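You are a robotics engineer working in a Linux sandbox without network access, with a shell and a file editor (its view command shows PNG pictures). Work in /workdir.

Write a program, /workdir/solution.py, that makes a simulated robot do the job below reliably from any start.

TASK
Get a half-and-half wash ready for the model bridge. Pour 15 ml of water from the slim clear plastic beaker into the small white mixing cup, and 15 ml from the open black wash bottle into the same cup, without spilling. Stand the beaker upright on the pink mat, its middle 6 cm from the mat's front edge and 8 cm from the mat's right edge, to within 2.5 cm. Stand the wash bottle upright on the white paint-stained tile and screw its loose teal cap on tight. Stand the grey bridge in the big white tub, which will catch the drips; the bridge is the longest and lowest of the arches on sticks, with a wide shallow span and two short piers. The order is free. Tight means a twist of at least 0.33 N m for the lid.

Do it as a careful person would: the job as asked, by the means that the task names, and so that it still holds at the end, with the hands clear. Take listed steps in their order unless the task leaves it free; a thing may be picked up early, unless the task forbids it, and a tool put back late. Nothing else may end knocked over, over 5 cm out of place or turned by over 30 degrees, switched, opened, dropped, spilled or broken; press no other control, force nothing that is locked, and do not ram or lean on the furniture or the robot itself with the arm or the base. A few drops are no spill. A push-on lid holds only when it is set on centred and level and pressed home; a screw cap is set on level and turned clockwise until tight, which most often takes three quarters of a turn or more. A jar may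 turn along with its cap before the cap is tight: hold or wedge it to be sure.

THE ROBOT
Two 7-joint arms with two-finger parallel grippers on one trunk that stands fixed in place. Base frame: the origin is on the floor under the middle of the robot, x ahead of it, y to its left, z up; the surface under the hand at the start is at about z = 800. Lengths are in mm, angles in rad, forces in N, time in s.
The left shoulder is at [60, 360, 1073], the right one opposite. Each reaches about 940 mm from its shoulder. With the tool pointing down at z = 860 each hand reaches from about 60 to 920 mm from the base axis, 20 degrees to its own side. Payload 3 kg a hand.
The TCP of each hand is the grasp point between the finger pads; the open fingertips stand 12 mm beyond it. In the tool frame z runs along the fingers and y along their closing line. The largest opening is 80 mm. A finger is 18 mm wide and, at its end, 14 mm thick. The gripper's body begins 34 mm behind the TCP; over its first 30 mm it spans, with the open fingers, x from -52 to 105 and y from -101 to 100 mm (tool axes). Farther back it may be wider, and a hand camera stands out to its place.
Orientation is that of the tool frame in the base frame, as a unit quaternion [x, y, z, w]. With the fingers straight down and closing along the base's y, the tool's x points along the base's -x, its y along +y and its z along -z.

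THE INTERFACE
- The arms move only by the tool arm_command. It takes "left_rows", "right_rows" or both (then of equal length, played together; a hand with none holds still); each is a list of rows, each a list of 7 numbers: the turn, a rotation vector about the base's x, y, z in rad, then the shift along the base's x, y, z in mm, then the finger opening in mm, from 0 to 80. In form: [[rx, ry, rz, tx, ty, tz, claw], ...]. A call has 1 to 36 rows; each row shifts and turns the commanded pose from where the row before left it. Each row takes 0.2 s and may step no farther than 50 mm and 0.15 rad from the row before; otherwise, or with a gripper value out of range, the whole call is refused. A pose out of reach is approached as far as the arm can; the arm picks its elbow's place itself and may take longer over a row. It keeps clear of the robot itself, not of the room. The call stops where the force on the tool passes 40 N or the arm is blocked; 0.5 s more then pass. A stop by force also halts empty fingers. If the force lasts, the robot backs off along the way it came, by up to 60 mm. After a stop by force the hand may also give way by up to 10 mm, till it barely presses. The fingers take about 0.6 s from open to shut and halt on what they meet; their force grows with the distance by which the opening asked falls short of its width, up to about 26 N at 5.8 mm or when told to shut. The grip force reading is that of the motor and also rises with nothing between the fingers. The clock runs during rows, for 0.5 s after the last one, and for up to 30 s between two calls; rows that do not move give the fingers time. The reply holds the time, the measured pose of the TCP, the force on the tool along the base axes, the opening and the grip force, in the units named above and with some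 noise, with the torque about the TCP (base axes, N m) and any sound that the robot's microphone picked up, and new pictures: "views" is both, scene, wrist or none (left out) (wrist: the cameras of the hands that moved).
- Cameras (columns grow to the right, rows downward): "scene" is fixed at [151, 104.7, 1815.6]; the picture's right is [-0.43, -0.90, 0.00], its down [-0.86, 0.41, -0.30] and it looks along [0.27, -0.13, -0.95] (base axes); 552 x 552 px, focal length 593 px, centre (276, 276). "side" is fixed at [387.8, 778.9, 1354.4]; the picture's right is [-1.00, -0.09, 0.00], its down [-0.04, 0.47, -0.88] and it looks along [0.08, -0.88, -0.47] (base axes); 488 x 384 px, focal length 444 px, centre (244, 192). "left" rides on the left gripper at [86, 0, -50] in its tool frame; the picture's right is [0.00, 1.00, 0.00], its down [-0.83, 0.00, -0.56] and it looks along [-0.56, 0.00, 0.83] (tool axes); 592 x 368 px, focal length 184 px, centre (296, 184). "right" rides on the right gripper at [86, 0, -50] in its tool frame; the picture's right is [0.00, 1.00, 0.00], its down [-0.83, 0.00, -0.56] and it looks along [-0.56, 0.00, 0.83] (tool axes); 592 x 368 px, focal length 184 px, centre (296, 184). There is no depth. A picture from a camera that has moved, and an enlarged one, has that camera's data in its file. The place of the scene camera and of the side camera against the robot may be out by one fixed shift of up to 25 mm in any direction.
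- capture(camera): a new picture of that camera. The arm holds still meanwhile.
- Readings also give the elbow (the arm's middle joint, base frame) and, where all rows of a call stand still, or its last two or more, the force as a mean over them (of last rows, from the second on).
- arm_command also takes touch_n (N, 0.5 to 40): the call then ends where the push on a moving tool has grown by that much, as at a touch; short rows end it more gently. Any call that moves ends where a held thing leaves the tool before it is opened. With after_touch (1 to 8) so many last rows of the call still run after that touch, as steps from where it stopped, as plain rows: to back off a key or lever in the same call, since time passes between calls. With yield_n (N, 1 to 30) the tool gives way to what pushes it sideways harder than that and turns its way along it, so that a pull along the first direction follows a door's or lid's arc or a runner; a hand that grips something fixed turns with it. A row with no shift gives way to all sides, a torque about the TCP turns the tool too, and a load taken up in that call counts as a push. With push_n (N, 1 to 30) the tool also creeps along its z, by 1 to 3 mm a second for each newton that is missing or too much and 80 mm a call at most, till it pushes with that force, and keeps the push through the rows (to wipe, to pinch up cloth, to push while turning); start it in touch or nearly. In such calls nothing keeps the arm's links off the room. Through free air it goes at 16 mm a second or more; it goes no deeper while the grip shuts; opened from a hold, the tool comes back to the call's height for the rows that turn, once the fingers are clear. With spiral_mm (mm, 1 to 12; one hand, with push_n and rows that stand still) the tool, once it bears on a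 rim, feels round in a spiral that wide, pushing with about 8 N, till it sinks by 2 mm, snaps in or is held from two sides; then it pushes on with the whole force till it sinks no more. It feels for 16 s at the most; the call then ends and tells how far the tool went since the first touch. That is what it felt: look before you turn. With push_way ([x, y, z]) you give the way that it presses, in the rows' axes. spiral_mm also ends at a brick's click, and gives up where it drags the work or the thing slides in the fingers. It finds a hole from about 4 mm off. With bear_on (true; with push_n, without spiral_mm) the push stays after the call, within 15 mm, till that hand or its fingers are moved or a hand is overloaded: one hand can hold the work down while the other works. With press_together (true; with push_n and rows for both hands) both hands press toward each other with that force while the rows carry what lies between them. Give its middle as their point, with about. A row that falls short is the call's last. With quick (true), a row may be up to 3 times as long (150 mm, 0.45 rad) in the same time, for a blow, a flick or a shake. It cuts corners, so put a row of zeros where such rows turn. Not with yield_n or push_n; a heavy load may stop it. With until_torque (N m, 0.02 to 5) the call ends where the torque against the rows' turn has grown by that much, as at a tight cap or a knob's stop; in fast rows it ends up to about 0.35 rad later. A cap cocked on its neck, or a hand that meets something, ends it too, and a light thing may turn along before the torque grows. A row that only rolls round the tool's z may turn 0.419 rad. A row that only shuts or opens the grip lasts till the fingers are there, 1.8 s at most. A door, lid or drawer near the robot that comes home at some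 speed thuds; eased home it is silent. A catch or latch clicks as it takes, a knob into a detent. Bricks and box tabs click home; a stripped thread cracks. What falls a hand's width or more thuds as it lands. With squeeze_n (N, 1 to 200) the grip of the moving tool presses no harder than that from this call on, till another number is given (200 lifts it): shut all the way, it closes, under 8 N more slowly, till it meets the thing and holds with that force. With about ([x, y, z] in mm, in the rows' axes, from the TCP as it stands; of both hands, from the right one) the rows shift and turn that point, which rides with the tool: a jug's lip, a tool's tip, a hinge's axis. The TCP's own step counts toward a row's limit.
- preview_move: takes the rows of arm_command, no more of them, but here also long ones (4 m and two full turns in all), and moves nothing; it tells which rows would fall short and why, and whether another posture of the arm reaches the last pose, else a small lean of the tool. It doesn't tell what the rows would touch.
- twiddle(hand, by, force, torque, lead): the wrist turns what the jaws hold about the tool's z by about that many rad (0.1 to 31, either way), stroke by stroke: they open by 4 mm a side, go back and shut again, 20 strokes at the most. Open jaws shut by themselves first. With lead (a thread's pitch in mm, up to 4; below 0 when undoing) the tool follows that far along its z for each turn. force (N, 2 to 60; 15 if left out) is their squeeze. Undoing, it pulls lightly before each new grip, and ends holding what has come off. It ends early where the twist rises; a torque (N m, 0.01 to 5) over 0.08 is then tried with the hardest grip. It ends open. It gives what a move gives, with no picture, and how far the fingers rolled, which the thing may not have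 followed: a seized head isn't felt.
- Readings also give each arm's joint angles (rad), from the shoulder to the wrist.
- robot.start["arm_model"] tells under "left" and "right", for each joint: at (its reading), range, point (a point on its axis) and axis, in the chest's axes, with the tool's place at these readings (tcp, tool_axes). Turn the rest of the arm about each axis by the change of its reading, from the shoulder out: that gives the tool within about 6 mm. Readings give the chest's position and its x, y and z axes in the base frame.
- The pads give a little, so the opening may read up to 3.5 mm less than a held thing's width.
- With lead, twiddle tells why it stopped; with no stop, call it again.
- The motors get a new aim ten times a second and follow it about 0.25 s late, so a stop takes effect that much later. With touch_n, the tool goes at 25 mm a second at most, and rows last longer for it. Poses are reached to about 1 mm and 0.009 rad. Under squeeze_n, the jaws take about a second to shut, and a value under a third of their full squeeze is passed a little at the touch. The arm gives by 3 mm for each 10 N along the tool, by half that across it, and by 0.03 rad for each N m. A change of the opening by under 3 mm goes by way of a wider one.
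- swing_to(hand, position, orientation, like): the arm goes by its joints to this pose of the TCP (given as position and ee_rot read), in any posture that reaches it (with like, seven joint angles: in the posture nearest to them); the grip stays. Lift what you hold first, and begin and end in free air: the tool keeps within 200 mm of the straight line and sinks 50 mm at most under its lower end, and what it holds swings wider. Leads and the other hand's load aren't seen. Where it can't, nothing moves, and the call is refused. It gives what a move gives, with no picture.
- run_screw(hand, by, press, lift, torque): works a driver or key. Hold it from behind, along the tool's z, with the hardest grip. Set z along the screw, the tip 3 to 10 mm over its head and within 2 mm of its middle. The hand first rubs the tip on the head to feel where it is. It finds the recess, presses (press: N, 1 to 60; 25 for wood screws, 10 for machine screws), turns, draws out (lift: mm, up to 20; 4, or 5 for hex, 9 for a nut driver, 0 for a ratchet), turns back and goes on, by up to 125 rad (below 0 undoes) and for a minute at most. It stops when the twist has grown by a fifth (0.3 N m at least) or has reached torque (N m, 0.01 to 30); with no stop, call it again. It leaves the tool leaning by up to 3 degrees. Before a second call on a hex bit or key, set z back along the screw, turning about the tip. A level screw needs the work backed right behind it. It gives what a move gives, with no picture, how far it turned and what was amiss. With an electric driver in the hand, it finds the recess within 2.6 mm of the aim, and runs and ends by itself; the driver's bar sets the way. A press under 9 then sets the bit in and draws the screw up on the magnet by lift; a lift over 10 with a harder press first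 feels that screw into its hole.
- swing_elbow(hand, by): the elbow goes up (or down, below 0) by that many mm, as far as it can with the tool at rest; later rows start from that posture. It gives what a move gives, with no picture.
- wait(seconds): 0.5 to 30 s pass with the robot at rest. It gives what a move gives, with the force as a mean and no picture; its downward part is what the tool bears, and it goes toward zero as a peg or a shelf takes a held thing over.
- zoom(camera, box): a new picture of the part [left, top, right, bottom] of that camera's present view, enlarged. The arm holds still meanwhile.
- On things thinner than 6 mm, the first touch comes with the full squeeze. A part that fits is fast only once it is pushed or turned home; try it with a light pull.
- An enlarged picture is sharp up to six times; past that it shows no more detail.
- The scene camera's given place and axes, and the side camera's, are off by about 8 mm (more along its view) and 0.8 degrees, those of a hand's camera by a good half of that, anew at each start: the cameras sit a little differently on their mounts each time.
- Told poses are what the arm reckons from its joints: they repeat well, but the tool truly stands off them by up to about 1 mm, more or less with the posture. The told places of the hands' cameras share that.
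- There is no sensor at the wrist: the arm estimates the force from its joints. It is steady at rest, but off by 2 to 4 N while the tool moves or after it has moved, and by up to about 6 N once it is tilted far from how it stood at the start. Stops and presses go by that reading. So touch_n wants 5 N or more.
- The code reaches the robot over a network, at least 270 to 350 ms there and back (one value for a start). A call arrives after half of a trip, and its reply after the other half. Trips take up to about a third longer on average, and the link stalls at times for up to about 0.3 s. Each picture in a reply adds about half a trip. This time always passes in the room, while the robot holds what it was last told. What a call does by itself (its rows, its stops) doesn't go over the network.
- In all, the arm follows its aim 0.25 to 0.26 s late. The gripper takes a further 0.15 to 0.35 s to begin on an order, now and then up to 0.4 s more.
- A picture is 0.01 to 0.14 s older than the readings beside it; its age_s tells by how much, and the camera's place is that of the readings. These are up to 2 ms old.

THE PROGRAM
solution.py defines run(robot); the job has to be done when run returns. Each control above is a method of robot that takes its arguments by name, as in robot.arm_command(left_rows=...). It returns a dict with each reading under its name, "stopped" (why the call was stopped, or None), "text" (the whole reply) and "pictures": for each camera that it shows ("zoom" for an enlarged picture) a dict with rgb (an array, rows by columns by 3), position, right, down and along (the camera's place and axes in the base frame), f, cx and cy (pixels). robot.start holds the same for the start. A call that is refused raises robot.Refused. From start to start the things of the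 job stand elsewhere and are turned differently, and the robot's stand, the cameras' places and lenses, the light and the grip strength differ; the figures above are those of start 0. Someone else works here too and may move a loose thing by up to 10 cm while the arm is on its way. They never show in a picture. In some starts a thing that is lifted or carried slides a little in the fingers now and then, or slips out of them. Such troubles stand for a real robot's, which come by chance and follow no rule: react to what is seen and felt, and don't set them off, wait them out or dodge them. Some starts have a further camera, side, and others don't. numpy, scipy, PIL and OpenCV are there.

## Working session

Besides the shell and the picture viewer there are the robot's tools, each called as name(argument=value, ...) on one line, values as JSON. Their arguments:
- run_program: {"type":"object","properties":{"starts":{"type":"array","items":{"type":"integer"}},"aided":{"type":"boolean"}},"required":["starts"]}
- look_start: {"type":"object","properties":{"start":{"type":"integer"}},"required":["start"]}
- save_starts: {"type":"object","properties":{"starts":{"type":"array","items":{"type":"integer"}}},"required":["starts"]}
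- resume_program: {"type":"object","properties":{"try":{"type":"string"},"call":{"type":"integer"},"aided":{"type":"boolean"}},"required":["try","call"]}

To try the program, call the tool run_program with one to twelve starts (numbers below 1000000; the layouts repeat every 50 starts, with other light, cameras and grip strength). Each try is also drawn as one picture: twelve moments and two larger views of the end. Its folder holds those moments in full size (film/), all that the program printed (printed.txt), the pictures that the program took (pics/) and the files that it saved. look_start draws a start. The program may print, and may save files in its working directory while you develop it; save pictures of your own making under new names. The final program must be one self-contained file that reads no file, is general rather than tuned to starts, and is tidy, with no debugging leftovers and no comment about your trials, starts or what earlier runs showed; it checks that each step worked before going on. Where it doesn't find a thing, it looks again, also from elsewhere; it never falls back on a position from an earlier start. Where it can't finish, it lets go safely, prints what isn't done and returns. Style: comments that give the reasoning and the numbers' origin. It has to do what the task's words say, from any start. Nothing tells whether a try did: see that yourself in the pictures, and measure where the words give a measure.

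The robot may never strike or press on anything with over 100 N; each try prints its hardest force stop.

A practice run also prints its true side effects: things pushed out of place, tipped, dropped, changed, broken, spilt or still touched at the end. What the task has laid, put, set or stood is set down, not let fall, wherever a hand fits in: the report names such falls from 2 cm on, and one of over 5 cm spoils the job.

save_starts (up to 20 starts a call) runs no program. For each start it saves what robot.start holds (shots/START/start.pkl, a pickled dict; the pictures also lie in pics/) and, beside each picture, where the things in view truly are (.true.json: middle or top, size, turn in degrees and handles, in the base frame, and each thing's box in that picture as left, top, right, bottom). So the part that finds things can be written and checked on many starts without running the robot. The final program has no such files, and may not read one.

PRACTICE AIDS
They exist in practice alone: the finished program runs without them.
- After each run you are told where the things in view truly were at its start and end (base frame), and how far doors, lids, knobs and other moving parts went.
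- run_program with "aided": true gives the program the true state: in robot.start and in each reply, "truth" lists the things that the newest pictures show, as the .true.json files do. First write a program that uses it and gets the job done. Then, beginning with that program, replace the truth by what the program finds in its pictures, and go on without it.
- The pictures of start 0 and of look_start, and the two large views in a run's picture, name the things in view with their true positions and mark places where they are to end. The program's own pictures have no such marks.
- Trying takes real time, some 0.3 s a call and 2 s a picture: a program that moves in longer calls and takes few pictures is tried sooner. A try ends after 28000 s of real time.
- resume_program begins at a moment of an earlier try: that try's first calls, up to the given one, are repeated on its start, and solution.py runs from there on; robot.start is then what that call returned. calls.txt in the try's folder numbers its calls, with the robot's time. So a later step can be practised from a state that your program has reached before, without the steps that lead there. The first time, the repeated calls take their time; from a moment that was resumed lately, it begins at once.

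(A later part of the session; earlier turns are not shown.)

```bash
cd /workdir/dev; sed -n '1,374p' src/g_job.py
```

```text
# ---------------------------------------------------------------------------------- the job

STROKE = 135            # degrees that the hand turns the cap before it grips anew
TIGHT = 0.33            # N m, as asked
CAP_BORE = 14.7         # the cap's inner radius
CAP_WIDTH = 32.7        # what the fingers read across its 34 mm, as the pads give a little
LEAN = 57               # degrees from the table: the flattest that keeps the fingers above the tub's rim


class Job(Bench):
    """The steps of the job. Each can be run again, and then does what is still missing."""

    def __init__(self, robot):
        super().__init__(robot)
        self.capped = Grip(self.closed, 93.5 * UP, 0, CAP_WIDTH, hover=(110, 70), near=(45, 40))
        self.tight = False

    def make_room(self, thing):
        """Move a hemmed-in thing to a bare spot, with any grip that reaches it."""
        spots = self.free_spots(thing)
        grips = [self.cap_grip(p) if thing is self.cap else self.vessel_grip(thing, p) for p in (25, 40, 55, 0)]
        hand = self.take(thing, ((hand, grip, [self.taking(grip), self.setting(grip, spots)])
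                                 for grip in grips for hand in self.nearest_hands(thing)))
        self.set_down(hand, self.setting(hand.grip, self.free_spots(thing)))
        self.park(hand)

    def fetch(self, thing, ways):
        try:
            return self.take(thing, ways())
        except HemmedIn:
            self.make_room(thing)
            return self.take(thing, ways())

    # ------------------------------------------------------------------ pouring

    @staticmethod
    def vessel_grip(vessel, pitch):
        """The axis runs through the pads' middle, 4 mm beyond the TCP, and the rim clears the gripper's body."""
        a = np.radians(pitch)
        height = max(53, vessel.height - (35 - vessel.mouth * np.sin(a)) / np.cos(a))
        return Grip(vessel, height * UP - 4 * aim(0, pitch)[:, 2], pitch, 2 * vessel.radius - 1.5,
                    hover=(90, 70), near=(35, 45))

    def vessel_ways(self, vessel, spots, pour):
        """From the side with the camera on top: tilting then brings the camera over the cup."""
        for places in spots:
            for pitch in (62, 71, 52, 42):
                grip = self.vessel_grip(vessel, pitch)
                for hand in self.nearest_hands(vessel, self.cup):
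                    yield hand, grip, [self.taking(grip), *[self.pouring(grip)] * pour, self.setting(grip, places)]

    def tilted(self, grip, heading, tilt):
        """The hand's pose with the vessel tilted so over the cup."""
        vessel = grip.thing
        short, height = vessel.lip(np.asarray(tilt, float)[..., None])
        lip = self.cup.place + height * UP - short * unit(heading)
        return grip.poses(lip, heading, tilt, (vessel.mouth, 0, vessel.height))

    def pouring(self, grip):
        vessel = grip.thing
        ready = self.tilted(grip, AROUND, vessel.ready)
        dip = self.tilted(grip, AROUND, vessel.tilt_for(MEASURE + 2 - vessel.poured))
        upright = grip.stop("upright", self.cup.place + CARRY * UP - 55 * unit(AROUND), AROUND)
        close = upright._replace(near=(vessel, self.cup))
        return [upright, upright._replace(name="over", poses=raised(ready, 85)),
                *[close._replace(name=name, poses=pose) for name, pose in
                  (("ready", ready), ("dip", dip), ("ready", ready), ("over", raised(ready, 85)))], upright]

    def dip(self, hand, heading, tilt):
        """Tilt the vessel for three seconds. It slows down toward the tilt, so that no wave carries more out."""
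        vessel = hand.held()
        rise = tilt - (tilt - vessel.ready) * np.linspace(1, 0, 15)[1:] ** 2.5
        path = self.tilted(hand.grip, heading, np.r_[rise, np.full(13, tilt), np.linspace(tilt, vessel.ready, 8)])
        if hand.play(path):
            hand.go(raised(path[-1], 10))
            raise Trouble(f"the {vessel.name} met something while it was tilted")
        hand.rest(7)                        # a wet film on the cup's wall hides the level until it has run down

    def pour(self, hand, afterward):
        """Pour in short dips, reading the cup's level after each, until the measure is in."""
        grip, vessel = hand.grip, hand.held()
        for _ in range(4):
            route = self.plan(hand, [self.pouring(grip), afterward])
            heading = route["ready"][3]
            hand.go(route["upright"], route["over"], pace=30)
            if not self.look(hand, self.cup):
                self.check_mouth(hand)
                hand.go(self.tilted(grip, heading, vessel.ready), pace=20)
                if not self.look(hand, self.cup):
                    break
            hand.go(route["over"], route["upright"], pace=30)
        else:
            raise Trouble("the cup does not stay where it is")
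        before = self.bottle.poured + self.beaker.poured - vessel.poured
        if vessel.poured:
            vessel.onset -= PIVOT           # what was learnt in an earlier grip may not hold for this one
        share = 0.4                         # nothing can be taken out again: the first dip feels out the onset
        for _ in range(9):
            self.check_mouth(hand)
            wanted = share * (MEASURE - vessel.poured)
            expected = before + vessel.poured + wanted
            self.dip(hand, heading, vessel.tilt_for(wanted))
            hand.picture()
            view = hand.close_up(self.cup.place + CUP_HEIGHT * UP, 32)
            level = read_level(view, self.cup, expected + MEASURE, vessel is self.beaker)
            # Where no surface shows, an empty cup has stayed empty; a filled one has got what was aimed at.
            guess = expected if before + vessel.poured > 3 else 0
            shown = guess if level is None else level
            vessel.learn(wanted, shown - before)
            share = 1 if abs(shown - expected) < 1.5 else 0.75      # after a surprise it aims short
            self.cup.blue, self.cup.dark = (0.2, 2), (-0.5, 5)      # it now shows black inside
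            if level is None and self.look(hand, self.cup):
                raise Moved("the cup was moved between two dips")
            if vessel.done():
                break
        hand.go(route["over"], route["upright"], pace=30)
        if not vessel.done():
            raise Trouble(f"only {vessel.poured:.0f} ml came out of the {vessel.name}")
        print(f"The cup shows {vessel.poured:.1f} ml from the {vessel.name}.")

    def pour_wash(self):
        """The black wash goes in first: the cup's level then shows plainly, under the water too."""
        if not self.bottle.done():
            self.need(self.bottle, self.cup)
            hand = self.fetch(self.bottle, lambda: self.vessel_ways(self.bottle, [self.free_spots(self.bottle)], True))
            self.pour(hand, self.setting(hand.grip, self.free_spots(self.bottle)))
            self.set_down(hand, self.setting(hand.grip, self.free_spots(self.bottle)))
            self.park(hand)

    def beaker_goal(self):
        return self.room.corner + [60, 80, MAT_THICKNESS]

    def pour_water(self):
        if not self.beaker.done():
            self.need(self.beaker, self.cup)
            goal = self.beaker_goal()[None]
            spots = [goal, self.free_spots(self.beaker)]
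            hand = self.fetch(self.beaker, lambda: self.vessel_ways(self.beaker, spots, True))
            setting = self.setting(hand.grip, goal)
            self.pour(hand, setting)
            self.beaker.high = (24.7, 39)       # what shows of it is the water, which has sunk by 8 mm
            self.set_down(hand, setting)
            self.look(hand, self.beaker)
            self.park(hand)

    def stand_beaker(self):
        self.need(self.beaker)
        goal = self.beaker_goal()
        if norm(self.beaker.place - goal) > 15:
            hand = self.fetch(self.beaker, lambda: self.vessel_ways(self.beaker, [goal[None]], False))
            self.set_down(hand, self.setting(hand.grip, goal[None]))
            if self.look(hand, self.beaker):
                raise Moved("the beaker is not where it was set down")
            self.park(hand)

    # ------------------------------------------------------------------ the cap

    def cap_grip(self, pitch):
        """The fingertips' lowest corners stay 2.5 mm above the table."""
        return Grip(self.cap, (fingertip_drop(pitch) + 2.5) * UP, pitch, CAP_WIDTH,
                    hover=(125, 60), near=(75, 0 if pitch else 55))

    def seating(self, grip):
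        place, near = self.bottle.place, (self.bottle, self.cap)
        return [grip.stop("sight", place + 125 * UP - 70 * unit(AROUND), AROUND),
                grip.stop("tipped", place + 100 * UP, AROUND, 16, near=near),
                grip.stop("neck", place + 90 * UP, AROUND, near=near),
                grip.stop("turned", place + 80 * UP, AROUND - STROKE, near=near),
                self.capped.stop("hanging", place + CARRY * UP, AROUND - STROKE, near=near),
                self.capped.stop("back", place + CARRY * UP - 60 * unit(AROUND - STROKE), AROUND - STROKE, near=near)]

    def tightening(self):
        """In front of the booth, midway between the arms, and high enough for a camera under the bottle."""
        place = np.array([min(self.room.corner[0] - 100, 430), 0, TABLE + 190])
        return [self.capped.stop("meet", place, AROUND[::2]), self.capped.stop("tight", place, AROUND[::2] - STROKE)]

    def onto_tile(self):
        group = self.setting(self.capped, (self.tile.place + self.tile.height * UP)[None])
        return [group[0]._replace(name="view", poses=raised(group[0].poses, 15, 60))] + group

    def cap_ways(self):
        grip = self.cap_grip(0)
        for hand in self.hands:
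            yield hand, grip, [self.taking(grip, 125), self.seating(grip), self.tightening(), self.onto_tile()]

    def cap_sag(self, hand):
        """How far the cap has slid down in the fingers, from where its near lower and far upper edges show."""
        sags, ways = np.arange(-4, 12, 0.25), unit(np.r_[-40:41:10, 140:221:10])
        heights = (np.repeat([0, self.cap.height], len(ways) // 2) - sags[:, None])[..., None] * UP
        inside, outside = [hand.sample_load(heights + (self.cap.radius + d) * ways)[:3] for d in (-1.5, 1.5)]
        # The logarithm lets a faint step all along both edges outweigh a strong one in the background.
        return sags[np.log(np.linalg.norm(inside - outside, axis=0) + 0.05).mean(1).argmax()]

    def seat(self, hand, heading):
        """Put the cap over the neck, which leaves it under 1 mm of play.

        It is hooked on as by hand: tipped, its low side goes down beyond the neck and is drawn back,
        so that the neck settles into its curve. Then it is levelled and sinks by 9 mm.
        """
        sag = self.cap_sag(hand)
        if sag > 2.6:                       # the hook works from 1 to 4.5 mm deep
            raise Moved("the cap has slid in the fingers")
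        # A cap that sits ahead in the fingers looks just like one that sits low, so the sag counts by half.
        middle = self.bottle.place + (self.bottle.height + 0.5 * sag) * UP
        # (beyond the neck, above its rim, tilt) of the low side; the bottle rocks by 3 degrees at most.
        beyond, above, tilt = np.array([(5, 8, 16), (5, 2, 16), (5, -1, 16), (5, -3, 16), (5, -3, 16), (2.5, -3, 16),
                                        (0, -3, 16), (-2, -3, 16), (-4, -3, 16), (-5, -3, 16), (-5, -3, 16),
                                        (-5, -3, 12), (-5, -2.5, 9), (-5, -2, 6), (-5, -2, 3), (-5, -2, 0),
                                        (-4, -2, 0), (-2, -3, 0), (0, -3, 0)]).T
        edge = middle + np.outer(CAP_BORE + beyond, unit(heading)) + np.outer(above, UP)
        path, rim = hand.grip.poses(edge, heading, tilt, (CAP_BORE, 0, 0)), hand.grip.poses(middle, heading)
        hand.go(raised(rim, 15), path[0], pace=25)
        if not hand.play(path[1:]):
            hand.lower(rim, 20)

    def start_thread(self, hand):
        """Set the cap on and give it one stroke, after which the bottle hangs by it."""
        grip = hand.grip
        for _ in range(4):
            route = self.plan(hand, [self.seating(grip), self.tightening()])
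            hand.go(route["sight"])
            if not self.look(hand, self.bottle):
                break
        else:
            raise Trouble("the bottle does not stay where it is")
        self.seat(hand, route["neck"][3])
        place, hand.grip = self.bottle.place, self.capped
        self.note_cap(True, place)
        hand.turn(STROKE, 17, push_n=8)             # the push also keeps the bottle from turning along
        slide = (self.capped.place(hand.pose()) - place)[2]
        hand.go(raised(hand.pose(), 20), pace=8)
        hand.go(route["hanging"], route["back"], pace=20)
        if self.bottle.search([hand.view()], place + grid(*[np.arange(-16, 17, 4)] * 2, 0).reshape(-1, 3))[2] > FOUND:
            self.note_cap(False, place)
            hand.grip = grip
            raise Moved("the cap did not take the thread")
        if abs(slide) > 4:
            raise Moved("the cap has slid in the fingers")

    def grip_anew(self, hand, pose, turns):
        """Let go of the cap, sight it after each of two turns from that pose, and grip it again on its axis.

        The bottle rolls a little in the other hand under the twist. From between the open fingers
        the cap's two sides tell only how far it lies to one side, so it takes two headings.
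        """
        hand.open()
        aside, sides = np.arange(-38, 38.1, 0.5), np.repeat([-1, 1, 0, 1, -1], [6, 6, 57, 6, 6])
        lines = []
        for turn in turns:
            hand.turn(hand.heading - pose[3] + turn, 23)
            tcp, (_, across, along) = hand.read("position"), hand.axes().T
            points = tcp + aside[:, None, None] * across + np.outer(range(2, 13, 2), along)
            _, blue, pink, _ = hand.view().sample(points)
            middle = aside[np.correlate((blue - pink).mean(1), sides).argmax() + len(sides) // 2]
            lines.append([*across[:2], across[:2] @ tcp[:2] + middle])
        axis = np.linalg.solve(np.array(lines)[:, :2], np.array(lines)[:, 2])
        hand.go(np.r_[axis, pose[2], hand.heading, 0])
        hand.shut(self.capped)

    def tighten(self, hand):
        """The other hand holds the bottle while the cap is turned in short steps until it is tight."""
        helper = self.other(hand)
        meet = self.plan(hand, [self.tightening(), self.onto_tile()])["meet"]
        hand.go(meet, pace=30)
        grip = Grip(self.closed, (3, 0, 20), -90, 43)       # so low that the upper fingers pass over its body
        at = grip.poses(self.capped.place(meet), helper.sign * np.arange(45.0, 150, 15))
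        helper.open()
        _, _, route = self.swing([(helper, grip, [[Stop("beside", raised(at, 0, -130)), Stop("hold", at)]])])
        helper.go(route["hold"], pace=20)
        helper.shut(grip)
        zeros, twists = [hand.read("ft_torque")[2]], [-np.inf]
        for _ in range(24):
            # A side force means that the hand turns off the cap's axis, and would wring it out of the fingers.
            if hand.heading < meet[3] - STROKE + 15 or norm(hand.read("force")[:2]) > 10:
                self.grip_anew(hand, meet, (90, 0))
                zeros.append(hand.read("ft_torque")[2])
            hand.turn(STROKE / 6, 6)
            helper.check_grip()
            twists.append(hand.read("ft_torque")[2])
            # Readings scatter by 0.08 N m, so it takes two, and a margin that shrinks as the zero gets known.
            twist = np.mean(sorted(twists)[-2:]) - np.mean(zeros)
            self.tight = twist > TIGHT + 0.16 / len(zeros)
            if self.tight:
                print(f"The cap is tight at {twist:.2f} N m.")
                break
        self.grip_anew(hand, meet, (STROKE - 90, STROKE))
        helper.open()
        helper.go(route["beside"])
        self.park(helper)

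    def raise_bottle(self):
        """A capped bottle that has slipped out and fallen over is taken round its body and tipped upright."""
        self.closed.place, self.closed.seen = None, False
        spots, yaw = self.free_spots(self.fallen), np.array([self.fallen.yaw])
        upright = {Grip(self.fallen, (-38, 0, Fallen.AXIS + 4), pitch - 90, 43, hover=(110, 0), near=(65, 0)):
                   Grip(self.closed, (-4, 0, 48), pitch, 43) for pitch in (70, 62)}
        ways = ((hand, grip, [self.taking(grip, headings=yaw), self.setting(upright[grip], spots)])
                for grip in upright for hand in self.nearest_hands(self.fallen))
        hand = self.take(self.fallen, ways)
        hand.grip = upright[hand.grip]
        self.note_cap(True, self.fallen.place)
        self.set_down(hand, self.setting(hand.grip, spots))
        self.park(hand)

    def on_tile(self):
        return norm((self.closed.place - self.tile.place)[:2]) < 25

    def close_bottle(self):
        if self.closed in self.loose:
            if self.fallen.seen:
                self.raise_bottle()
            self.need(self.closed, self.tile)
            if self.tight and self.on_tile():
                return
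            groups = [self.taking(self.capped), *[self.tightening()] * (not self.tight), self.onto_tile()]
            hand = self.take(self.closed, ((hand, self.capped, groups) for hand in self.hands))
        else:
            self.need(self.cap, self.bottle, self.tile)
            hand = self.fetch(self.cap, self.cap_ways)
            self.start_thread(hand)
        if not self.tight:
            self.tighten(hand)
        for _ in range(4):
            hand.go(self.plan(hand, [self.onto_tile()])["view"], pace=30)
            if not self.look(hand, self.tile):
                break
        self.set_down(hand, self.onto_tile()[1:])
        self.look(hand, self.closed)
        self.park(hand)
        if not (self.tight and self.on_tile()):
            raise Trouble("the bottle is not on the tile" if self.tight else "the cap did not come tight")

    # ------------------------------------------------------------------ the bridge

    def bridge_grip(self, x, y, pitch, width, turn):
        """The plate is thin, so the fingertips' lowest corners go to 1 mm above what it lies on."""
        return Grip(self.bridge, (x, y, fingertip_drop(pitch) + 1), pitch, width, turn, hover=(60, 60), near=(35, 12))

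    def into_tub(self, grip):
        """A look past the bridge, then down with its far end.

        That goes close to one wall, where it can't slide, so that the bridge leans across the tub onto the rim.
        """
        headings, sides = np.tile(AROUND[::2], 2), np.repeat([[-125], [125]], len(AROUND[::2]), 0)
        beside = self.tub.place + 140 * UP - 50 * unit(headings) + sides * unit(headings + 90)
        foot, end = self.tub.place + 15 * unit(AROUND) + 2 * UP, (Bridge.END, 0, 0)
        stand = grip.stop("stand", foot, AROUND, LEAN, end, near=(self.tub,))
        return [[grip.stop("beside", beside, headings)],
                [grip.stop("hang", foot + CARRY * UP, AROUND, LEAN, end), stand,
                 Stop("leave", raised(stand.poses, 50, -25), near=stand.near),
                 Stop("away", raised(stand.poses, 130, -35), near=stand.near)]]

    def standing_ways(self, places, yaws):
        """Across the pier's whole height, so that pitching the hand stands the bridge on its far end."""
        for pitch in (35, 20):
            grip = self.bridge_grip(3, 0, pitch, 53, 0)
            for hand in self.hands:
                yield hand, grip, [self.booth_mouth(), self.taking(grip, 80, places, yaws), *self.into_tub(grip)]

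    def draw_bridge_out(self):
        """At the back of the booth there is room only for a grip across the pier's width."""
        spots, up, yaws = self.bridge_rests()
        _, later, route = self.choose(self.standing_ways(spots, yaws))
        rest = later.place(route["grip"])[None], up, route["grip"][3:4]
        grips = [self.bridge_grip(0, -14, pitch, 25, turn) for turn in (90, -90) for pitch in (35, 25, 45, 55)]
        yaw = np.array([self.bridge.yaw])
        ways = ((hand, grip, [self.booth_mouth(), self.taking(grip, up, headings=yaw), self.setting(grip, *rest)])
                for grip in grips for hand in self.hands)
        hand = self.take(self.bridge, ways)
        self.set_down(hand, self.setting(hand.grip, *rest))
        self.look(hand, self.bridge)
        hand.go(self.plan(hand, [self.booth_mouth()])["mouth"])
```

```bash
cd /workdir/dev; cat src/e_hand.py src/f_bench.py
```

```text
# ---------------------------------------------------------------------------------- a hand

def fingertip_drop(pitch):
    """How far below the TCP the fingertips reach: they stand 12 mm beyond it and are 18 wide."""
    return 12 * np.cos(np.radians(pitch)) + 9 * np.sin(np.radians(pitch))


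class Grip:
    """A way of holding a thing: the TCP at a point of it (ahead, left, up from its place) and pitched so.

    turn is the hand's heading against the thing's own. hover and near (up, back) are where it looks from.
    """

    def __init__(self, thing, point, pitch, width, turn=0, hover=None, near=None):
        self.hover, self.near, self.opening = hover, near, min(1.9 * width, 80)
        self.thing, self.point, self.pitch, self.width, self.turn = thing, np.array(point, float), pitch, width, turn
        self.load = np.c_[self.in_tool(thing.spheres[:, :3]), thing.spheres[:, 3]]

    def in_tool(self, points):
        return (points - self.point) @ aim(self.turn, self.pitch)

    def place(self, pose):
        """The thing's place when the hand is at that pose."""
        return pose[:3] + aim(*pose[3:]) @ self.in_tool(np.zeros(3))

    def poses(self, place, headings, tilt=0, part=(0, 0, 0)):
        """The hand's poses with that part of the thing at place, and the thing tilted ahead."""
        return poses(place, headings + self.turn, self.pitch - tilt, self.in_tool(np.array(part)))

    def stop(self, name, place, headings, tilt=0, part=(0, 0, 0), near=()):
        return Stop(name, self.poses(place, headings, tilt, part), self.width, self.load, (self.thing, *near))


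class Hand:
    def __init__(self, robot, side, readings):
        self.robot, self.side, self.readings = robot, side, readings
        self.sign = 1 if side == "left" else -1
        self.chain = Chain(robot.start["arm_model"][side], np.array(robot.start["chest position"]), self.sign)
        self.heading, self.opening, self.grip, self.width = 180.0, 80.0, None, 0.0
        self.mount, self.wood, self.latest = np.zeros(6), None, None
        self.refused = []                   # postures that the robot found no swing to

    def read(self, name):
        return np.array(self.readings[f"{self.side}_{name}"], float)

    def held(self):
        return self.grip and self.grip.thing

    def joints(self):
        return self.read("joint angles")

    def axes(self):
        return Rotation.from_quat(self.read("ee_rot")).as_matrix()

    def pose(self):
        """The measured pose, its heading counted through full turns as the last move's was."""
        x, y, z = self.axes().T
        heading = self.heading + (np.degrees(np.arctan2(y[0], -y[1])) - self.heading + 180) % 360 - 180
        return np.r_[self.read("position"), heading, np.degrees(np.arctan2(x[2], -z[2]))]

    def play(self, path, **options):
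        """Go through the poses, a row for each, and come to rest. Tells why it stopped early, if it did."""
        path = np.vstack([path, path[-1]])
        for part in np.array_split(path, -(-len(path) // 36)):
            axes = np.vstack([self.axes()[None], aim(part[:, 3], part[:, 4])])
            turns = Rotation.from_matrix(axes[1:] @ axes[:-1].transpose(0, 2, 1)).as_rotvec()
            shifts = np.diff(np.vstack([self.read("position"), part[:, :3]]), axis=0)
            stopped = self.command(np.c_[turns, shifts], **options)
            self.heading = part[-1, 3]
            if stopped:
                return stopped
        return None

    def command(self, moves, **options):
        rows = np.c_[moves, np.full(len(moves), self.opening)].tolist()
        reply = self.robot.arm_command(**{f"{self.side}_rows": rows}, **options)
        self.readings.update(reply)
        self.check_grip()
        return reply["stopped"]

    def rest(self, seconds):
        self.readings.update(self.robot.wait(seconds=seconds))
        self.check_grip()

    def check_grip(self):
        """The fingers' gap tells if the load has slipped out, or has slid to where it is thinner."""
        gap = self.read("finger_gap")
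        if self.grip and abs(gap - self.width) > 5:
            thing, self.width = self.held(), gap
            if gap < 5:
                self.grip = None
                # Anywhere but over its own place, an open vessel has fallen from the carrying height.
                thing.spilt = isinstance(thing, Vessel) and norm((self.read("position") - thing.place)[:2]) > 20
            raise Trouble(f"the {thing.name} has slipped {'in' if self.grip else 'out of'} the fingers")

    def line(self, pose, pace):
        """A straight path at pace mm, or a fifth as many degrees, a row, with half steps at its ends."""
        start = self.pose()
        way = pose - start
        rows = int(np.ceil(max(norm(way[:3]) / pace, norm(way[3:]) / min(pace / 5, 8), 1)))
        return start + np.outer(np.r_[np.arange(0.5, rows) / rows, 1], way)

    def go(self, *stops, pace=40):
        """Straight moves through free air, where the force reads 10 N at most."""
        for pose in stops:
            start = self.pose()
            # Rows count from the arm's aim, which a touch or a push leaves off the measured pose.
            for allowed in (2.5, 6):
                if self.play(self.line(pose, pace)) or norm(self.read("force")) > 16:
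                    raise Trouble(f"the {self.side} hand met something on its way")
                if norm(self.read("position") - pose[:3]) < allowed:
                    break
            else:
                self.play(self.line(start, pace))           # back to where the arm could move freely
                raise Trouble(f"the {self.side} hand did not get where it was sent")

    def swing(self, pose, posture):
        """Go by the joints, in legs that neither stray nor sink far. Tells whether the robot agreed to all."""
        joints = np.linspace(self.joints(), posture, 25)
        places, axes, _, _ = self.chain.forward(joints)
        places[-1], axes[-1], self.heading = pose[:3], aim(*pose[3:]), pose[3]
        for leg in (24, 12, 8, 6):
            chords = np.column_stack([np.interp(range(25), range(0, 25, leg), c[::leg]) for c in places.T])
            if norm(places - chords).max() < 160 and (chords - places)[:, 2].max() < 35:
                break
        for k in range(leg, 25, leg):
            try:
                reply = self.robot.swing_to(hand=self.side, position=places[k].tolist(), like=joints[k].tolist(),
                                            orientation=Rotation.from_matrix(axes[k]).as_quat().tolist())
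            except self.robot.Refused:
                self.refused.append(posture)
                return False
            self.readings.update(reply)
            if reply["stopped"]:
                raise Trouble(f"the {self.side} arm's swing was stopped ({reply['stopped']})")
        return True

    def lower(self, pose, beyond=12):
        """Feel down to a little beyond the pose. Tells how far above it something was touched."""
        if not self.play(self.line(raised(pose, -beyond), 4), touch_n=6):
            raise Trouble(f"the {self.side} hand found nothing to set its load on")
        return self.read("position")[2] - pose[2]

    def open(self, gap=80):
        if gap != self.opening:
            self.opening, self.grip = gap, None
            self.command(np.zeros((3, 6)))

    def shut(self, grip):
        self.opening = 0
        self.command(np.zeros((4, 6)))
        if abs(self.read("finger_gap") - grip.width) > 5:
            raise Trouble(f"the {grip.thing.name} is not between the fingers")
        self.grip, self.width = grip, grip.width

    def turn(self, degrees, pace, **options):
        """Roll the upright hand clockwise, pace degrees a row."""
        rows = int(np.ceil(abs(degrees) / pace)) + 1
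        return self.play(self.pose() - np.outer(np.linspace(0, degrees, rows), [0, 0, 0, 1, 0]), **options)

    def picture(self):
        self.latest = self.robot.capture(camera=self.side)["pictures"][self.side]
        return self.latest

    def view(self, picture=None):
        load = self.grip.load if self.grip else NOTHING
        hidden = list(zip(self.read("position") + load[:, :3] @ self.axes().T, load[:, 3] - 3))
        return View(picture or self.picture(), self.mount, self.wood, self.read("finger_gap"), hidden)

    def sample_load(self, points):
        """What the latest picture shows at these points of the held thing, if that still sits as it was gripped."""
        view = View(self.latest, self.mount, self.wood, self.width)
        return view.sample(self.read("position") + self.grip.in_tool(points) @ self.axes().T)

    def close_up(self, point, reach):
        """An enlarged view of what lies within reach of the point, from the pose of the latest picture."""
        wide = self.view(self.latest)
        corners = wide.pixel(point + reach * unit(np.arange(0, 360, 30)))
        box = np.clip([corners.min(0), corners.max(0)], 0, wide.rgb.shape[1::-1]).round().astype(int)
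        return self.view(self.robot.zoom(camera=self.side, box=box.ravel().tolist())["pictures"]["zoom"])

# ---------------------------------------------------------------------------------- the bench

AROUND = np.arange(0.0, 360, 15)        # the headings that the planner chooses from
CARRY = 105                             # clears the bottle, the tallest loose thing, by 15
BARE, FOUND, SURE = 0.25, 0.45, 0.6     # matches: the most of bare bench, the least accepted, a clear view


class Bench:
    """Knows where things are, and finds, takes and sets them down."""

    def __init__(self, robot):
        self.robot = robot
        readings = dict(robot.start)
        self.hands = [Hand(robot, side, readings) for side in HANDS]
        self.tub = Round("tub", 52, 80, (51.5, 78), (52, 80), blue=(0.3, 0.5), dark=(-0.5, 0.6), step=0.2, shade=0.8)
        self.cap = Round("cap", 17, 16, (17, 0), (17, 16), blue=(0.75, 1.4), dark=(-0.1, 1), step=0.6, shade=0.8)
        self.cup = Round("cup", CUP_RADIUS, CUP_HEIGHT, (23.8, 41), (24, 42),
                         blue=(0.36, 0.52), dark=(-0.5, 0.7), step=0.33)
        self.bottle = Bottle("bottle", 22, 90, (22, 46), (21, 57), mouth=14, flare=-15, ready=40, onset=66.7,
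                             blue=(0.27, 1.5), dark=(0.35, 3), step=0.3, shade=0.7)
        self.beaker = Vessel("beaker", 27.5, 72, (23, 0), (25, 47), mouth=27.5, flare=3, ready=30, onset=46.3,
                             blue=(0.2, 0.55), dark=(-1, 0.4), step=0.22)
        self.closed = Round("capped bottle", 22, 92, (17, 73), (17, 92),
                            blue=(0.75, 1.4), dark=(-0.6, 2), step=0.4, shade=0.8)
        self.tile, self.bridge, self.fallen = Tile(), Bridge(), Fallen()
        # The most distinctive first: what is found rules its place out for the rest.
        self.loose = [self.tub, self.tile, self.cap, self.bottle, self.cup, self.beaker]
        self.room, self.calibrated, self.surveys = None, False, 0

    # ------------------------------------------------------------------ planning

    def other(self, hand):
        return self.hands[hand is self.hands[0]]

    def planner(self, hand):
        return Planner(self.room, hand, self.other(hand))

    def plan(self, hand, groups):
        """A route of straight moves through the groups, or at least through the first of them."""
        for count in range(len(groups), 0, -1):
            _, route = self.planner(hand).plan(groups[:count])
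            if route:
                return route
        raise Trouble(f"the {hand.side} hand has no clear way to its stop '{groups[0][0].name}'")

    def choose(self, ways):
        """Hand, grip and route of the first way (hand, grip, groups) that is roomy, else of the best."""
        least, best = np.inf, None
        for hand, grip, groups in ways:
            cost, route = self.planner(hand).plan(groups, swing=True)
            if cost < least - 10:
                least, best = cost, (hand, grip, route)
            if least < 40 + 2 * sum(map(len, groups)):
                break
        if best is None:
            raise HemmedIn("no hand has room for the next moves")
        return best

    def swing(self, ways):
        """Swing to the first stop of one of the ways. Gives its hand, grip and route."""
        ways = list(ways)
        for _ in range(6):
            hand, grip, route = self.choose(ways)
            posture = route.pop("posture")
            if hand.swing(next(iter(route.values())), posture):
                return hand, grip, route
            ways = [way for way in ways if way[0] is hand]          # it may be halfway there
        raise Trouble(f"the {hand.side} arm finds no way to swing")

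    def nearest_hands(self, *things):
        return self.hands[::1 if sum(thing.place[1] for thing in things) > 0 else -1]

    def in_booth(self, point):
        x, y, _ = np.moveaxis(point - self.room.corner, -1, 0)
        return (x > 35) & (y > 492) & (y < 913)

    def booth_mouth(self):
        headings, pitches = np.mgrid[-75:46:30, 25:56:15].reshape(2, -1)
        return [Stop("mouth", poses(self.room.corner + [0, 700, 170], headings, pitches))]

    def park(self, hand):
        """Out of the booth, then high up beside the work."""
        if self.in_booth(hand.pose()[:3]):
            hand.go(self.plan(hand, [self.booth_mouth()])["mouth"])
        home = np.array([250, 680 * hand.sign, 1100])
        if norm(hand.pose()[:3] - home) > 10:
            self.swing([(hand, None, [[Stop("home", poses(home, AROUND[::4], 10))]])])

    # ------------------------------------------------------------------ finding

    def places(self, xs, ys, thing):
        """Where in these ranges the thing could stand: on the table, mat, booth floor or tile, and in no other."""
        places = grid(np.arange(*xs, 4), np.arange(*ys, 4), TABLE).reshape(-1, 3)
        x, y, _ = (places - self.room.corner).T
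        places[:, 2] += np.where(self.in_booth(places), BOOTH_FLOOR, MAT_THICKNESS * ((x > 0) & (y > 0) & (y < 940)))
        for other in self.loose:
            if other is thing or other.place is None:
                continue
            apart = norm((places - other.place)[:, :2])
            if other is self.tile:
                places[apart < 50, 2] = other.place[2] + other.height
            elif thing is not self.tile:
                places = places[apart > other.radius + min(thing.radius, 25) - 8]
        return places

    def find(self, thing, views, reach):
        """Place, yaw and match of the thing within reach of where it was."""
        x, y, _ = thing.place
        return thing.search(views, self.places((x - reach, x + reach + 1), (y - reach, y + reach + 1), thing))

    def tour(self, hand):
        """Pictures from four sides and heights. Each new survey takes them from somewhere else."""
        shift, front = (0, -70, 70)[self.surveys % 3], self.room.corner[0]
        stops = [(190, 1100, 180, 10), (250, 960, 100, 15), (400, 1040, 260, 22), (430, 1100, 170, 12)]
        groups = []
        for k, (y, z, heading, pitch) in enumerate(stops):
            xs = (360, 400, front - 130) if k else (360,)
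            spots = grid(xs, [(y + shift) * hand.sign], max(z, 1040) if self.calibrated else z).reshape(-1, 3)
            groups.append([Stop(k, poses(spots, heading * hand.sign, pitch))])
        _, _, route = self.swing((hand, None, groups[:count]) for count in (4, 3, 2))
        pictures = []
        for pose in route.values():
            hand.go(pose)
            pictures.append(hand.picture())
        self.park(hand)
        return pictures

    def survey(self):
        """Calibrate the hand cameras, if that is still to do, and find the mat and the loose things."""
        pictures = {hand: [] for hand in self.hands}
        if self.room is None:
            # Straight back from the start is clear wherever the booth stands.
            for hand in self.hands:
                hand.go(np.array([360, 190 * hand.sign, 1100, 180, 10]))
                pictures[hand] = [self.robot.start["pictures"][hand.side], hand.picture()]
                hand.wood = wood_colour(pictures[hand])
            corner = find_mat_corner([hand.view(pictures[hand].pop()) for hand in self.hands])
            self.room = Room(corner, self.loose + [self.closed, self.fallen, self.bridge])
        for hand in self.hands:
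            pictures[hand] += self.tour(hand)
        self.surveys += 1
        if not self.calibrated:
            for hand in self.hands:
                hand.wood = wood_colour(pictures[hand])
                hand.mount = calibrate(pictures[hand], hand.wood)
        views = [hand.view(picture) for hand in self.hands for picture in pictures[hand]]
        if not self.calibrated:
            self.room, self.calibrated = Room(find_mat_corner(views), self.room.things), True
        x, y, _ = self.room.corner
        known = {thing: thing.place for thing in self.loose}
        for thing in self.loose:
            thing.place = None
        for thing in self.loose:
            place, yaw, match = thing.search(views, self.places((x - 270, x + 130), (y - 300, y + 1100), thing))
            thing.seen = match > FOUND
            if thing.seen:
                thing.place, thing.yaw = place, yaw
        for thing in self.loose:            # what isn't seen may still be in the way
            if not thing.seen:
                thing.place = known[thing]

    def note_cap(self, on, place):
        """With the cap on, it and the bottle are one thing to find and to keep clear of."""
        self.loose[2:-2] = [self.fallen, self.closed] if on else [self.cap, self.bottle]
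        for thing in (self.cap, self.bottle, self.fallen, self.closed):
            thing.place = place if thing is self.loose[3] else None
            thing.seen = thing.place is not None

    def need(self, *things):
        for thing in things:
            if thing.spilt:
                raise Spoilt(f"the {thing.name} has been dropped")
            if not thing.seen:
                raise Trouble(f"the {thing.name} is not in sight")

    def look(self, hand, target):
        """Fix the target's place from close by and check its neighbours. Tells whether anything was moved."""
        view, moved = hand.view(), False
        others = [thing for thing in self.loose if thing.seen and thing is not target and thing is not hand.held()]
        for thing in [target] + others:
            if thing is not target and not view.shows(thing.place + thing.height * UP, thing.radius):
                continue
            place, yaw, match = self.find(thing, [view], 8)
            there = match > BARE
            if there and thing is not target:
                continue
            if match < SURE:
                place, yaw, match = self.find(thing, [view], 124)
            shifted = place is None or norm(place - thing.place) > 12
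            if match > (FOUND if thing is target and not there else SURE):
                moved |= shifted
                thing.place, thing.yaw = place, yaw
            # Glare may leave a faint match, which does if nothing else around matches better.
            elif thing is target and not there and (shifted or match < 0.1):
                raise Trouble(f"the {thing.name} is not where it was")
        return moved

    # ------------------------------------------------------------------ taking and setting down

    def taking(self, grip, up=CARRY, place=None, headings=AROUND):
        """Two stops to look from, the grip and the lift."""
        place = grip.thing.place if place is None else place
        at, near = grip.poses(place, headings), (grip.thing,)
        return [Stop("hover", raised(at, *grip.hover), grip.opening),
                Stop("near", raised(at, *grip.near), grip.opening, near=near),
                Stop("grip", at, grip.opening, near=near),
                grip.stop("lift", place + up * UP, headings)]

    def setting(self, grip, spots, up=CARRY, headings=None):
        if headings is None:
            spots, headings = np.repeat(spots, len(AROUND), 0), np.tile(AROUND, len(spots))
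        down = grip.stop("down", spots, headings, near=(self.tile,))
        return [grip.stop("above", spots + up * UP, headings), down,
                Stop("away", raised(down.poses, max(up, 60)), grip.opening, near=down.near)]

    def free_spots(self, thing):
        """Up to three bare spots where either hand can spin above the thing: 300 to 780 from each shoulder."""
        front = self.room.corner[0]
        spots = grid(np.arange(front - 220, front - 40, 15), np.arange(-240, 241, 15), TABLE).reshape(-1, 3)
        room = np.min([self.room.distance(spots, (thing,)) - thing.radius,
                       self.room.distance(spots + 60 * UP, (thing,)) - 45,
                       self.room.distance(spots + 150 * UP, self.loose) - 100,
                       np.hypot(spots[:, 0] - 60, np.abs(spots[:, 1]) - 360) - 300,
                       780 - np.hypot(spots[:, 0] - 60, np.abs(spots[:, 1]) + 360)], 0)
        room = np.minimum(room, 70) - 0.03 * np.abs(spots[:, 1])
        chosen = []
        while len(chosen) < 3 and (room.max() > 15 or not chosen):
            chosen.append(spots[room.argmax()])
            room[norm(spots - chosen[-1]) < 70] = 0
        return np.array(chosen)

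    @staticmethod
    def check_mouth(hand):
        """See in the latest picture how the held vessel sits. One that has slid a little may run sooner."""
        vessel = hand.held()

        def across_rim(shifts):
            rims = shifts.reshape(-1, 1, 3) + vessel.height * UP
            return [hand.sample_load(rims + (vessel.mouth + d) * unit(np.arange(0, 360, 10)))[1] for d in (-1.3, 1.3)]

        shifts = np.mgrid[-6:6.1:0.5, -3:3.1:0.5, -9:10].reshape(3, -1).T
        steps = np.subtract(*across_rim(shifts))
        shift = shifts[(np.sign(steps) * np.sqrt(np.abs(steps))).mean(1).argmax()]      # the root tames glare
        # One that has slid farther shows no rim about there, but bare bench; clear plastic is 0.15 bluer.
        inside, outside = across_rim(np.outer(range(4, -13, -1), UP))
        if shift[2] < -6 or (np.median(inside - outside, 1).max() < 0.04 and np.median(inside) < 0.1):
            raise Moved(f"the {vessel.name} has slid in the fingers")
        if vessel.shift is not None and norm(shift - vessel.shift) > 3:                 # at rest it varies by 2 mm
            vessel.onset -= PIVOT
        vessel.shift = shift

    def lift_off(self, hand, at):
        """See that an open vessel comes along. Held by its rim it won't bear carrying, and goes straight back."""
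        hand.held().shift = None
        try:
            hand.go(raised(at, 35), pace=20)
            hand.picture()
            self.check_mouth(hand)
        except Trouble:
            if hand.grip:
                hand.lower(at)
                hand.open()
            raise

    def take(self, thing, ways):
        """Grip and lift the thing in one of these ways, looking twice on the way in. Gives the hand."""
        hand, grip, route = self.swing(ways)
        hand.open(grip.opening)
        heading, change = route["grip"][3] - grip.turn, np.zeros(5)
        for stop in ("hover", "near"):
            hand.go(route[stop] + change)
            if self.look(hand, thing):
                raise Moved(f"something was moved while a hand reached for the {thing.name}")
            if len(thing.yaws) > 1:
                heading += (thing.yaw - heading + 180) % 360 - 180
            change = grip.poses(thing.place, heading) - route["grip"]
        hand.go(route["grip"] + change, pace=15)
        hand.shut(grip)
        if isinstance(thing, Vessel):
            self.lift_off(hand, route["grip"] + change)
        hand.go(route["lift"] + change, pace=20)
        return hand

    def set_down(self, hand, group):
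        """Feel the way down with the load, let go and draw back."""
        grip, thing, route = hand.grip, hand.held(), self.plan(hand, [group])
        hand.go(route["above"], pace=30)
        if hand.lower(route["down"]) > 35:          # more than it can have slid in the fingers
            raise Trouble(f"something is in the way under the {thing.name}")
        thing.place, thing.yaw, thing.seen = grip.place(route["down"]), route["down"][3] - grip.turn, True
        hand.open(grip.opening)
        hand.go(route["away"], pace=30)

    def recover(self):
        """Bring both hands out, empty, and leave what they held standing in a bare spot."""
        for hand in sorted(self.hands, key=lambda hand: hand.pose()[4]):
            grip, pose = hand.grip, hand.pose()
            if pose[4] < -80:               # it is level beside the bottle that the other hand holds
                hand.open()
                hand.go(raised(pose, 0, -100))
            elif pose[2] < TABLE + 150 or grip:
                if not grip:
                    hand.open(min(hand.read("finger_gap") + 45, 80))
                height = TABLE + (80 if self.in_booth(pose[:3]) else 160)
                hand.go(raised(pose, max(height - pose[2], 0)), pace=20)
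            if hand.held() is self.bridge:
                hand.go(raised(hand.pose(), max(TABLE + 215 - hand.pose()[2], 0) * (pose[4] < grip.pitch - 20)))
                self.set_down(hand, self.setting(grip, *self.bridge_rests()))
            elif hand.held():
                self.set_down(hand, self.setting(grip, self.free_spots(grip.thing)))
            hand.open()
            self.park(hand)

    def let_go(self):
        """The last resort: feel straight down with whatever is held, open and draw back."""
        for hand in self.hands:
            with contextlib.suppress(Trouble, self.robot.Refused):
                pose = hand.pose()
                if hand.grip and hand.held() is not self.other(hand).held():
                    hand.lower(np.r_[pose[:2], TABLE + 25, pose[3:]])
                hand.open()
                hand.go(pose)

    def bridge_rests(self):
        """Spots at the front of the booth, the height to come in at, and yaws that leave the pier free."""
        x, y, yaws = np.mgrid[100:161:30, 660:701:40, -90:-59:15].reshape(3, -1)
        return self.room.corner + np.c_[x, y, np.full(len(x), BOOTH_FLOOR)], 30, yaws
```

```bash
cd /workdir/dev; sed -n '/^class Flat/,/^class Bridge/p' src/c_things.py src/c2_things.py | head -80; grep -n "search bridge\|Trouble" ../runs/050_start246/printed.txt | head -20 | cut -c1-140; ls ../runs/050_start246 ../runs/050_start246/pics | head -20; ls ../runs/050_start246/pics | wc -l; cat sh3.py; cat mkstate.py; wc -l wrap.py
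```

```text
class Flat(Thing):
    """A thing that lies flat, given by its corners about a point well inside it."""

    def __init__(self, name, corners, height, yaws, **colour):
        super().__init__(name, norm(np.array(corners, float)).max(), height, **colour)
        corners, points, normals = np.array([at_height(c, 0) for c in corners]), [], []
        sense = np.sign(np.cross(corners, np.roll(corners, -1, 0))[:, 2].sum())
        for a, b in zip(corners, np.roll(corners, -1, 0)):
            n = max(1, int(norm(b - a) / 9))
            points += [a + (b - a) * (k + 0.5) / n for k in range(n)]
            normals += [sense * np.cross(b - a, UP) / norm(b - a)] * n
        self.yaws, self.points, self.normals = yaws, np.array(points), np.array(normals)
        self.core = (norm(self.points).min() - 6) * unit(np.arange(0, 360, 45)) + height * UP

    def outline(self, eye, places, yaws):
        """The upper edge of the sides that face away, the middle of those that face the camera."""
        axes = np.stack([unit(yaws), unit(yaws + 90)], 1)
        top = places[:, None] + self.points[:, :2] @ axes + self.height * UP
        normals = self.normals[:, :2] @ axes
        facing = ((top - eye) * normals).sum(-1, keepdims=True) < 0
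        return top - facing * self.height / 2 * UP, normals, np.ones(top.shape[:2]), top - 6 * normals


class Tile(Flat):
    def __init__(self):
        super().__init__("tile", [(50, 50), (-50, 50), (-50, -50), (50, -50)], 7, np.arange(0, 90, 7.5),
                         blue=(0.35, 0.6), dark=(-1.2, -0.2), step=0.35)


class Bridge(Flat):
4:Trouble: the bridge has slipped out of the fingers
5:Trouble: the bridge is not in sight
6:Trouble: the bridge is not in sight
7:Trouble: the bridge is not in sight
8:Trouble: the bridge is not in sight
9:Trouble: the tub is not in sight
10:Trouble: the bridge is not in sight
../runs/050_start246:
calls.txt
film
film.png
pics
printed.txt
solution.py

../runs/050_start246/pics:
000_left.json
000_left.png
000_right.json
000_right.png
000_scene.json
000_scene.png
000_side.json
000_side.png
002_left.json
002_left.png
005_right.json
230
from zs import *
d='../runs/'+sys.argv[1]
caps=[int(l.split()[0]) for l in open(d+'/calls.txt') if l.split()[-1] in('capture','zoom')]
F=[f for f in sorted(glob.glob(d+'/pics/*.png')) if not f.split('/')[-1].startswith('000')]
print(len(caps),len(F))
sel=[(c,f) for c,f in zip(caps,F) if int(sys.argv[2])<=c<=int(sys.argv[3])]
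for c,f in sel: P=json.load(open(f[:-3]+'json')); print(c,f[-13:],np.round(P['position']),np.round(P['along'],2))
mont([cv2.imread(f) for c,f in sel]+[cv2.imread(f) for f in sys.argv[4:]],3,'../v/p.png',1,[str(c) for c,f in sel]+[tag(f) for f in sys.argv[4:]])
import sys,base64
# mkstate.py run stateNNN n  -> t_state.py
b=base64.b64encode(open('../runs/%s/state%s.pkl'%(sys.argv[1],sys.argv[2]),'rb').read()).decode()
open('t_state.py','w').write('\nimport base64\nSTATE=_pk.loads(base64.b64decode("%s")); STATE["n"]=%s\n'%(b,sys.argv[3]))
104 wrap.py
```

```bash
cd /workdir/dev; cat wrap.py | cut -c1-220; sed -n '/^class Room/,/^class Planner/p' src/d_plan.py
```

```text
# ---- development wrapper
import pickle as _pk, time as _time, sys as _sys
np.set_printoptions(precision=1, suppress=True, linewidth=200)
_NAMES={'slop tub':'tub','palette tile':'tile','wash bottle':'bottle','mixing cup':'cup','water beaker':'beaker','lid':'cap','low model bridge arch':'bridge'}
_MID={'cup':(0,0,21),'fallen bottle':(-41,0,22),'bottle':(0,0,45),'capped bottle':(0,0,45),'beaker':(0,0,36),'cap':(0,0,8),'bridge':(37,-31,3)}
class _Rec:
    def __init__(s, r):
        s._r=r; s.Refused=r.Refused; s.start=dict(r.start); s.n=0; s.truth={}; s.job=None; s.log=open('log.txt','w')
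        if STATE: s.start['arm_model']=STATE['model']; s.n=STATE['n']
        s.upd(s.start)
    def upd(s,r):
        t=r.get('truth') or []
        if isinstance(t,dict): t=t.get('things',[])
        s.new={x['name']:x for x in t if not (x['name']=='mixing cup' and x['centre'][2]>822 and x['centre'][0]>640)}
        s.chg=[n for n,x in s.new.items() if n in _NAMES and (n not in s.truth or norm(np.array(x['centre'])-s.truth[n]['centre'])>1.5 or x.get('tilt')!=s.truth[n].get('tilt'))]
        s.truth.update(s.new)
    def __getattr__(s,name):
        f=getattr(s._r,name)
        def call(**kw):
            fr=_sys._getframe(1); st=[]
            while fr and fr.f_code.co_name not in('attempt','run'): st.append(fr.f_code.co_name); fr=fr.f_back
            r=f(**kw); s.n+=1; s.upd(r); J=s.job
            h=kw.get('hand') or kw.get('camera') or ('left' if 'left_rows' in kw else 'right'); H=J.hands[h=='right']
            o=[s.n,'/'.join([x for x in st[::-1] if x not in('play','command','view')][-3:]),h[0],r.get('time') or '']
            if h+'_position' in r and name not in('capture','zoom'):
                o+=[r[h+'_position'],'q',np.round(r[h+'_joint angles'],2).tolist(),'F',r[h+'_force'],'T',r['left_ft_torque'][2],r['right_ft_torque'][2],'g',r[h+'_finger_gap'],r[h+'_grip_force'],(r['stopped'] or '').repla
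                o+=[l for l in r['text'].split('\n') if 'sound' in l or 'hear' in l]
            for c,P in (r.get('pictures') or {}).items():
                _pk.dump(dict(P,truth=dict(s.truth),new=list(s.new),side=h,mount=H.mount,wood=H.wood,where=st[::-1],state={k:v for k,v in H.readings.items() if k not in('pictures','arm_model','truth')},
                    known={t.name:(t.place,t.yaw) for t in J.loose+[J.bridge]},corner=J.room and J.room.corner,grip=H.grip and (H.grip.thing.name,H.grip.point,H.grip.pitch,H.grip.turn,H.grip.load)),open('p%03d.pkl'%s.n,'
                for n,x in s.new.items():
                    if H.grip and _NAMES.get(n)==H.grip.thing.name.split()[-1]:
                        p=H.pose(); g=H.grip
                        o+=['HELD',aim(g.turn,g.pitch)@((x['centre']-p[:3])@H.axes()-g.in_tool(np.array(_MID[g.thing.name]))),'tilt %s/%.0f'%(x.get('tilt'),g.pitch-p[4])]
                        if n in s.chg: s.chg.remove(n)
            o+=['%s%s%s/%s'%(_NAMES[n].upper(),np.int32(s.new[n]['centre']),s.new[n].get('yaw'),s.new[n].get('tilt')) for n in s.chg]
            print(*o,file=s.log,flush=True)
            return r
        return call
_init=Job.__init__
def _i(self,robot):
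    robot.job=self; _init(self,robot)
    if STATE:
        for n,v in STATE['things'].items(): vars(getattr(self,n)).update({k:v[k] for k in('place','yaw','seen','poured','stood') if k in v})
        if self.bottle.poured: self.cup.blue,self.cup.dark=STATE['things']['cup']['blue'],STATE['things']['cup']['dark']
        every=self.loose+[self.closed,self.fallen,self.bridge]
        self.loose=[t for n in STATE['loose'] for t in every if t.name==n]; self.tight=STATE['tight']
        self.room=Room(STATE['corner'],every); self.calibrated=True; self.surveys=1
        for h,v in zip(self.hands,STATE['hands']): vars(h).update(v)
Job.__init__=_i
_search=Thing.search
def _s(self,views,places):
    p,y,m=_search(self,views,places); t=[x for n,x in _R.truth.items() if _NAMES.get(n)==self.name.split()[-1]]
    print('    search',self.name,len(views),len(places),p,'%.0f %.2f'%(y,m),'err',(p-t[0]['centre'])[:2] if t and p is not None else '',file=_R.log,flush=True); return p,y,m
Thing.search=_s
_plan=Planner.plan
def _p(self,groups,swing=False):
    t=_time.process_time(); c,r=_plan(self,groups,swing)
    print('    plan',self.hand.side,[g[0].name for g in groups],'%.0f %.1fs'%(c,_time.process_time()-t),r and [r[g[0].name][3:].round().tolist() for g in groups],file=_R.log,flush=True); return c,r
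Planner.plan=_p
def _save(job):
    _pk.dump(dict(n=_R.n,things={n:vars(getattr(job,n)) for n in [*_NAMES.values(),'closed']},loose=[t.name for t in job.loose],corner=job.room and job.room.corner,tight=job.tight,model=_R.start['arm_model'],
        hands=[dict(mount=h.mount,wood=h.wood,heading=h.heading,opening=h.opening) for h in job.hands]),open('state%03d.pkl'%_R.n,'wb'))
_survey=Job.survey
def survey(job):
    _survey(job); _save(job)
    if job.surveys==1: _side(job,[job.beaker],'0')
Job.survey=survey
def _side(job,things,tag):
    P=_R.start.get('pictures',{}).get('side')
    for t in things if P else ():
        if t.place is None: continue
        d=np.array([P[k] for k in('right','down','along')])@(t.place+t.height/2*UP-P['position'])
        u=np.array([P['cx'],P['cy']])+P['f']*d[:2]/d[2]
        try: Z=_R._r.zoom(camera='side',box=[int(u[0]-40),int(u[1]-40),int(u[0]+40),int(u[1]+40)])['pictures']['zoom']
        except _R.Refused: continue
        _R.n+=1; _pk.dump(dict(Z,place=t.place),open('z_%s%s.pkl'%(t.name,tag),'wb'))
_attempt=attempt
def _a(job,step):
    if step.__name__ in SKIP: return True
    r=_attempt(job,step)
    if step.__name__=='pour_water': _side(job,[job.beaker],'1')
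    _save(job); print('--',step.__name__,_R.n,job.hands[0].readings['time'],file=_R.log); return r
attempt=_a
_learn=Vessel.learn
def _l(self,w,shown): t=self.tilt_for(w); _learn(self,w,shown); print('%s %.1f:%.1f>%.1f'%(self.name[:2],t,shown,self.poured),end=' | ')
Vessel.learn=_l
_rl=read_level
_cm=Bench.check_mouth
def _c(hand):
    v=hand.held(); o,s=v.onset,v.shift; _cm(hand); print('    mouth',v.shift,file=_R.log)
    if v.onset!=o: print('SLID',v.shift-s,end=' ')
Bench.check_mouth=staticmethod(_c)
def read_level(*a):
    r=_rl(*a)
    if r is None: print('NONE',end=' ')
    return r
SKIP=(); STATE=None
_run=run
def run(robot):
    global _R
    _R=_Rec(robot); _run(_R)
class Room:
    """Distances to everything that a hand must keep clear of."""

    CELL, LOW, HIGH = 8.0, np.array([-350, -1100, TABLE - 8]), np.array([1100, 1150, 1450])

    def __init__(self, corner, things):
        self.corner, self.things = corner, things
        ticks = [np.arange(a, b, self.CELL, dtype=np.float32) for a, b in zip(self.LOW, self.HIGH)]
        squares = np.float32(np.inf)
        for box in np.vstack([FURNISHINGS + np.repeat(corner, 2), STAND]).astype(np.float32):
            x, y, z = [(t - np.clip(t, *span)) ** 2 for t, span in zip(ticks, box.reshape(3, 2))]
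            squares = np.minimum(squares, x[:, None, None] + y[:, None] + z)
        self.field = np.sqrt(squares)

    def distance(self, points, skip=()):
        cells = np.moveaxis((points - self.LOW) / self.CELL, -1, 0)
        distance = map_coordinates(self.field, cells, order=1, mode="nearest")
        for thing in self.things:
            if thing.place is not None and thing not in skip:
                for (x, y, top), radius in thing.columns():
                    beside = np.maximum(np.hypot(points[..., 0] - x, points[..., 1] - y) - radius, 0)
                    distance = np.minimum(distance, np.hypot(beside, np.maximum(points[..., 2] - top, 0)))
        return distance


class Planner:
```

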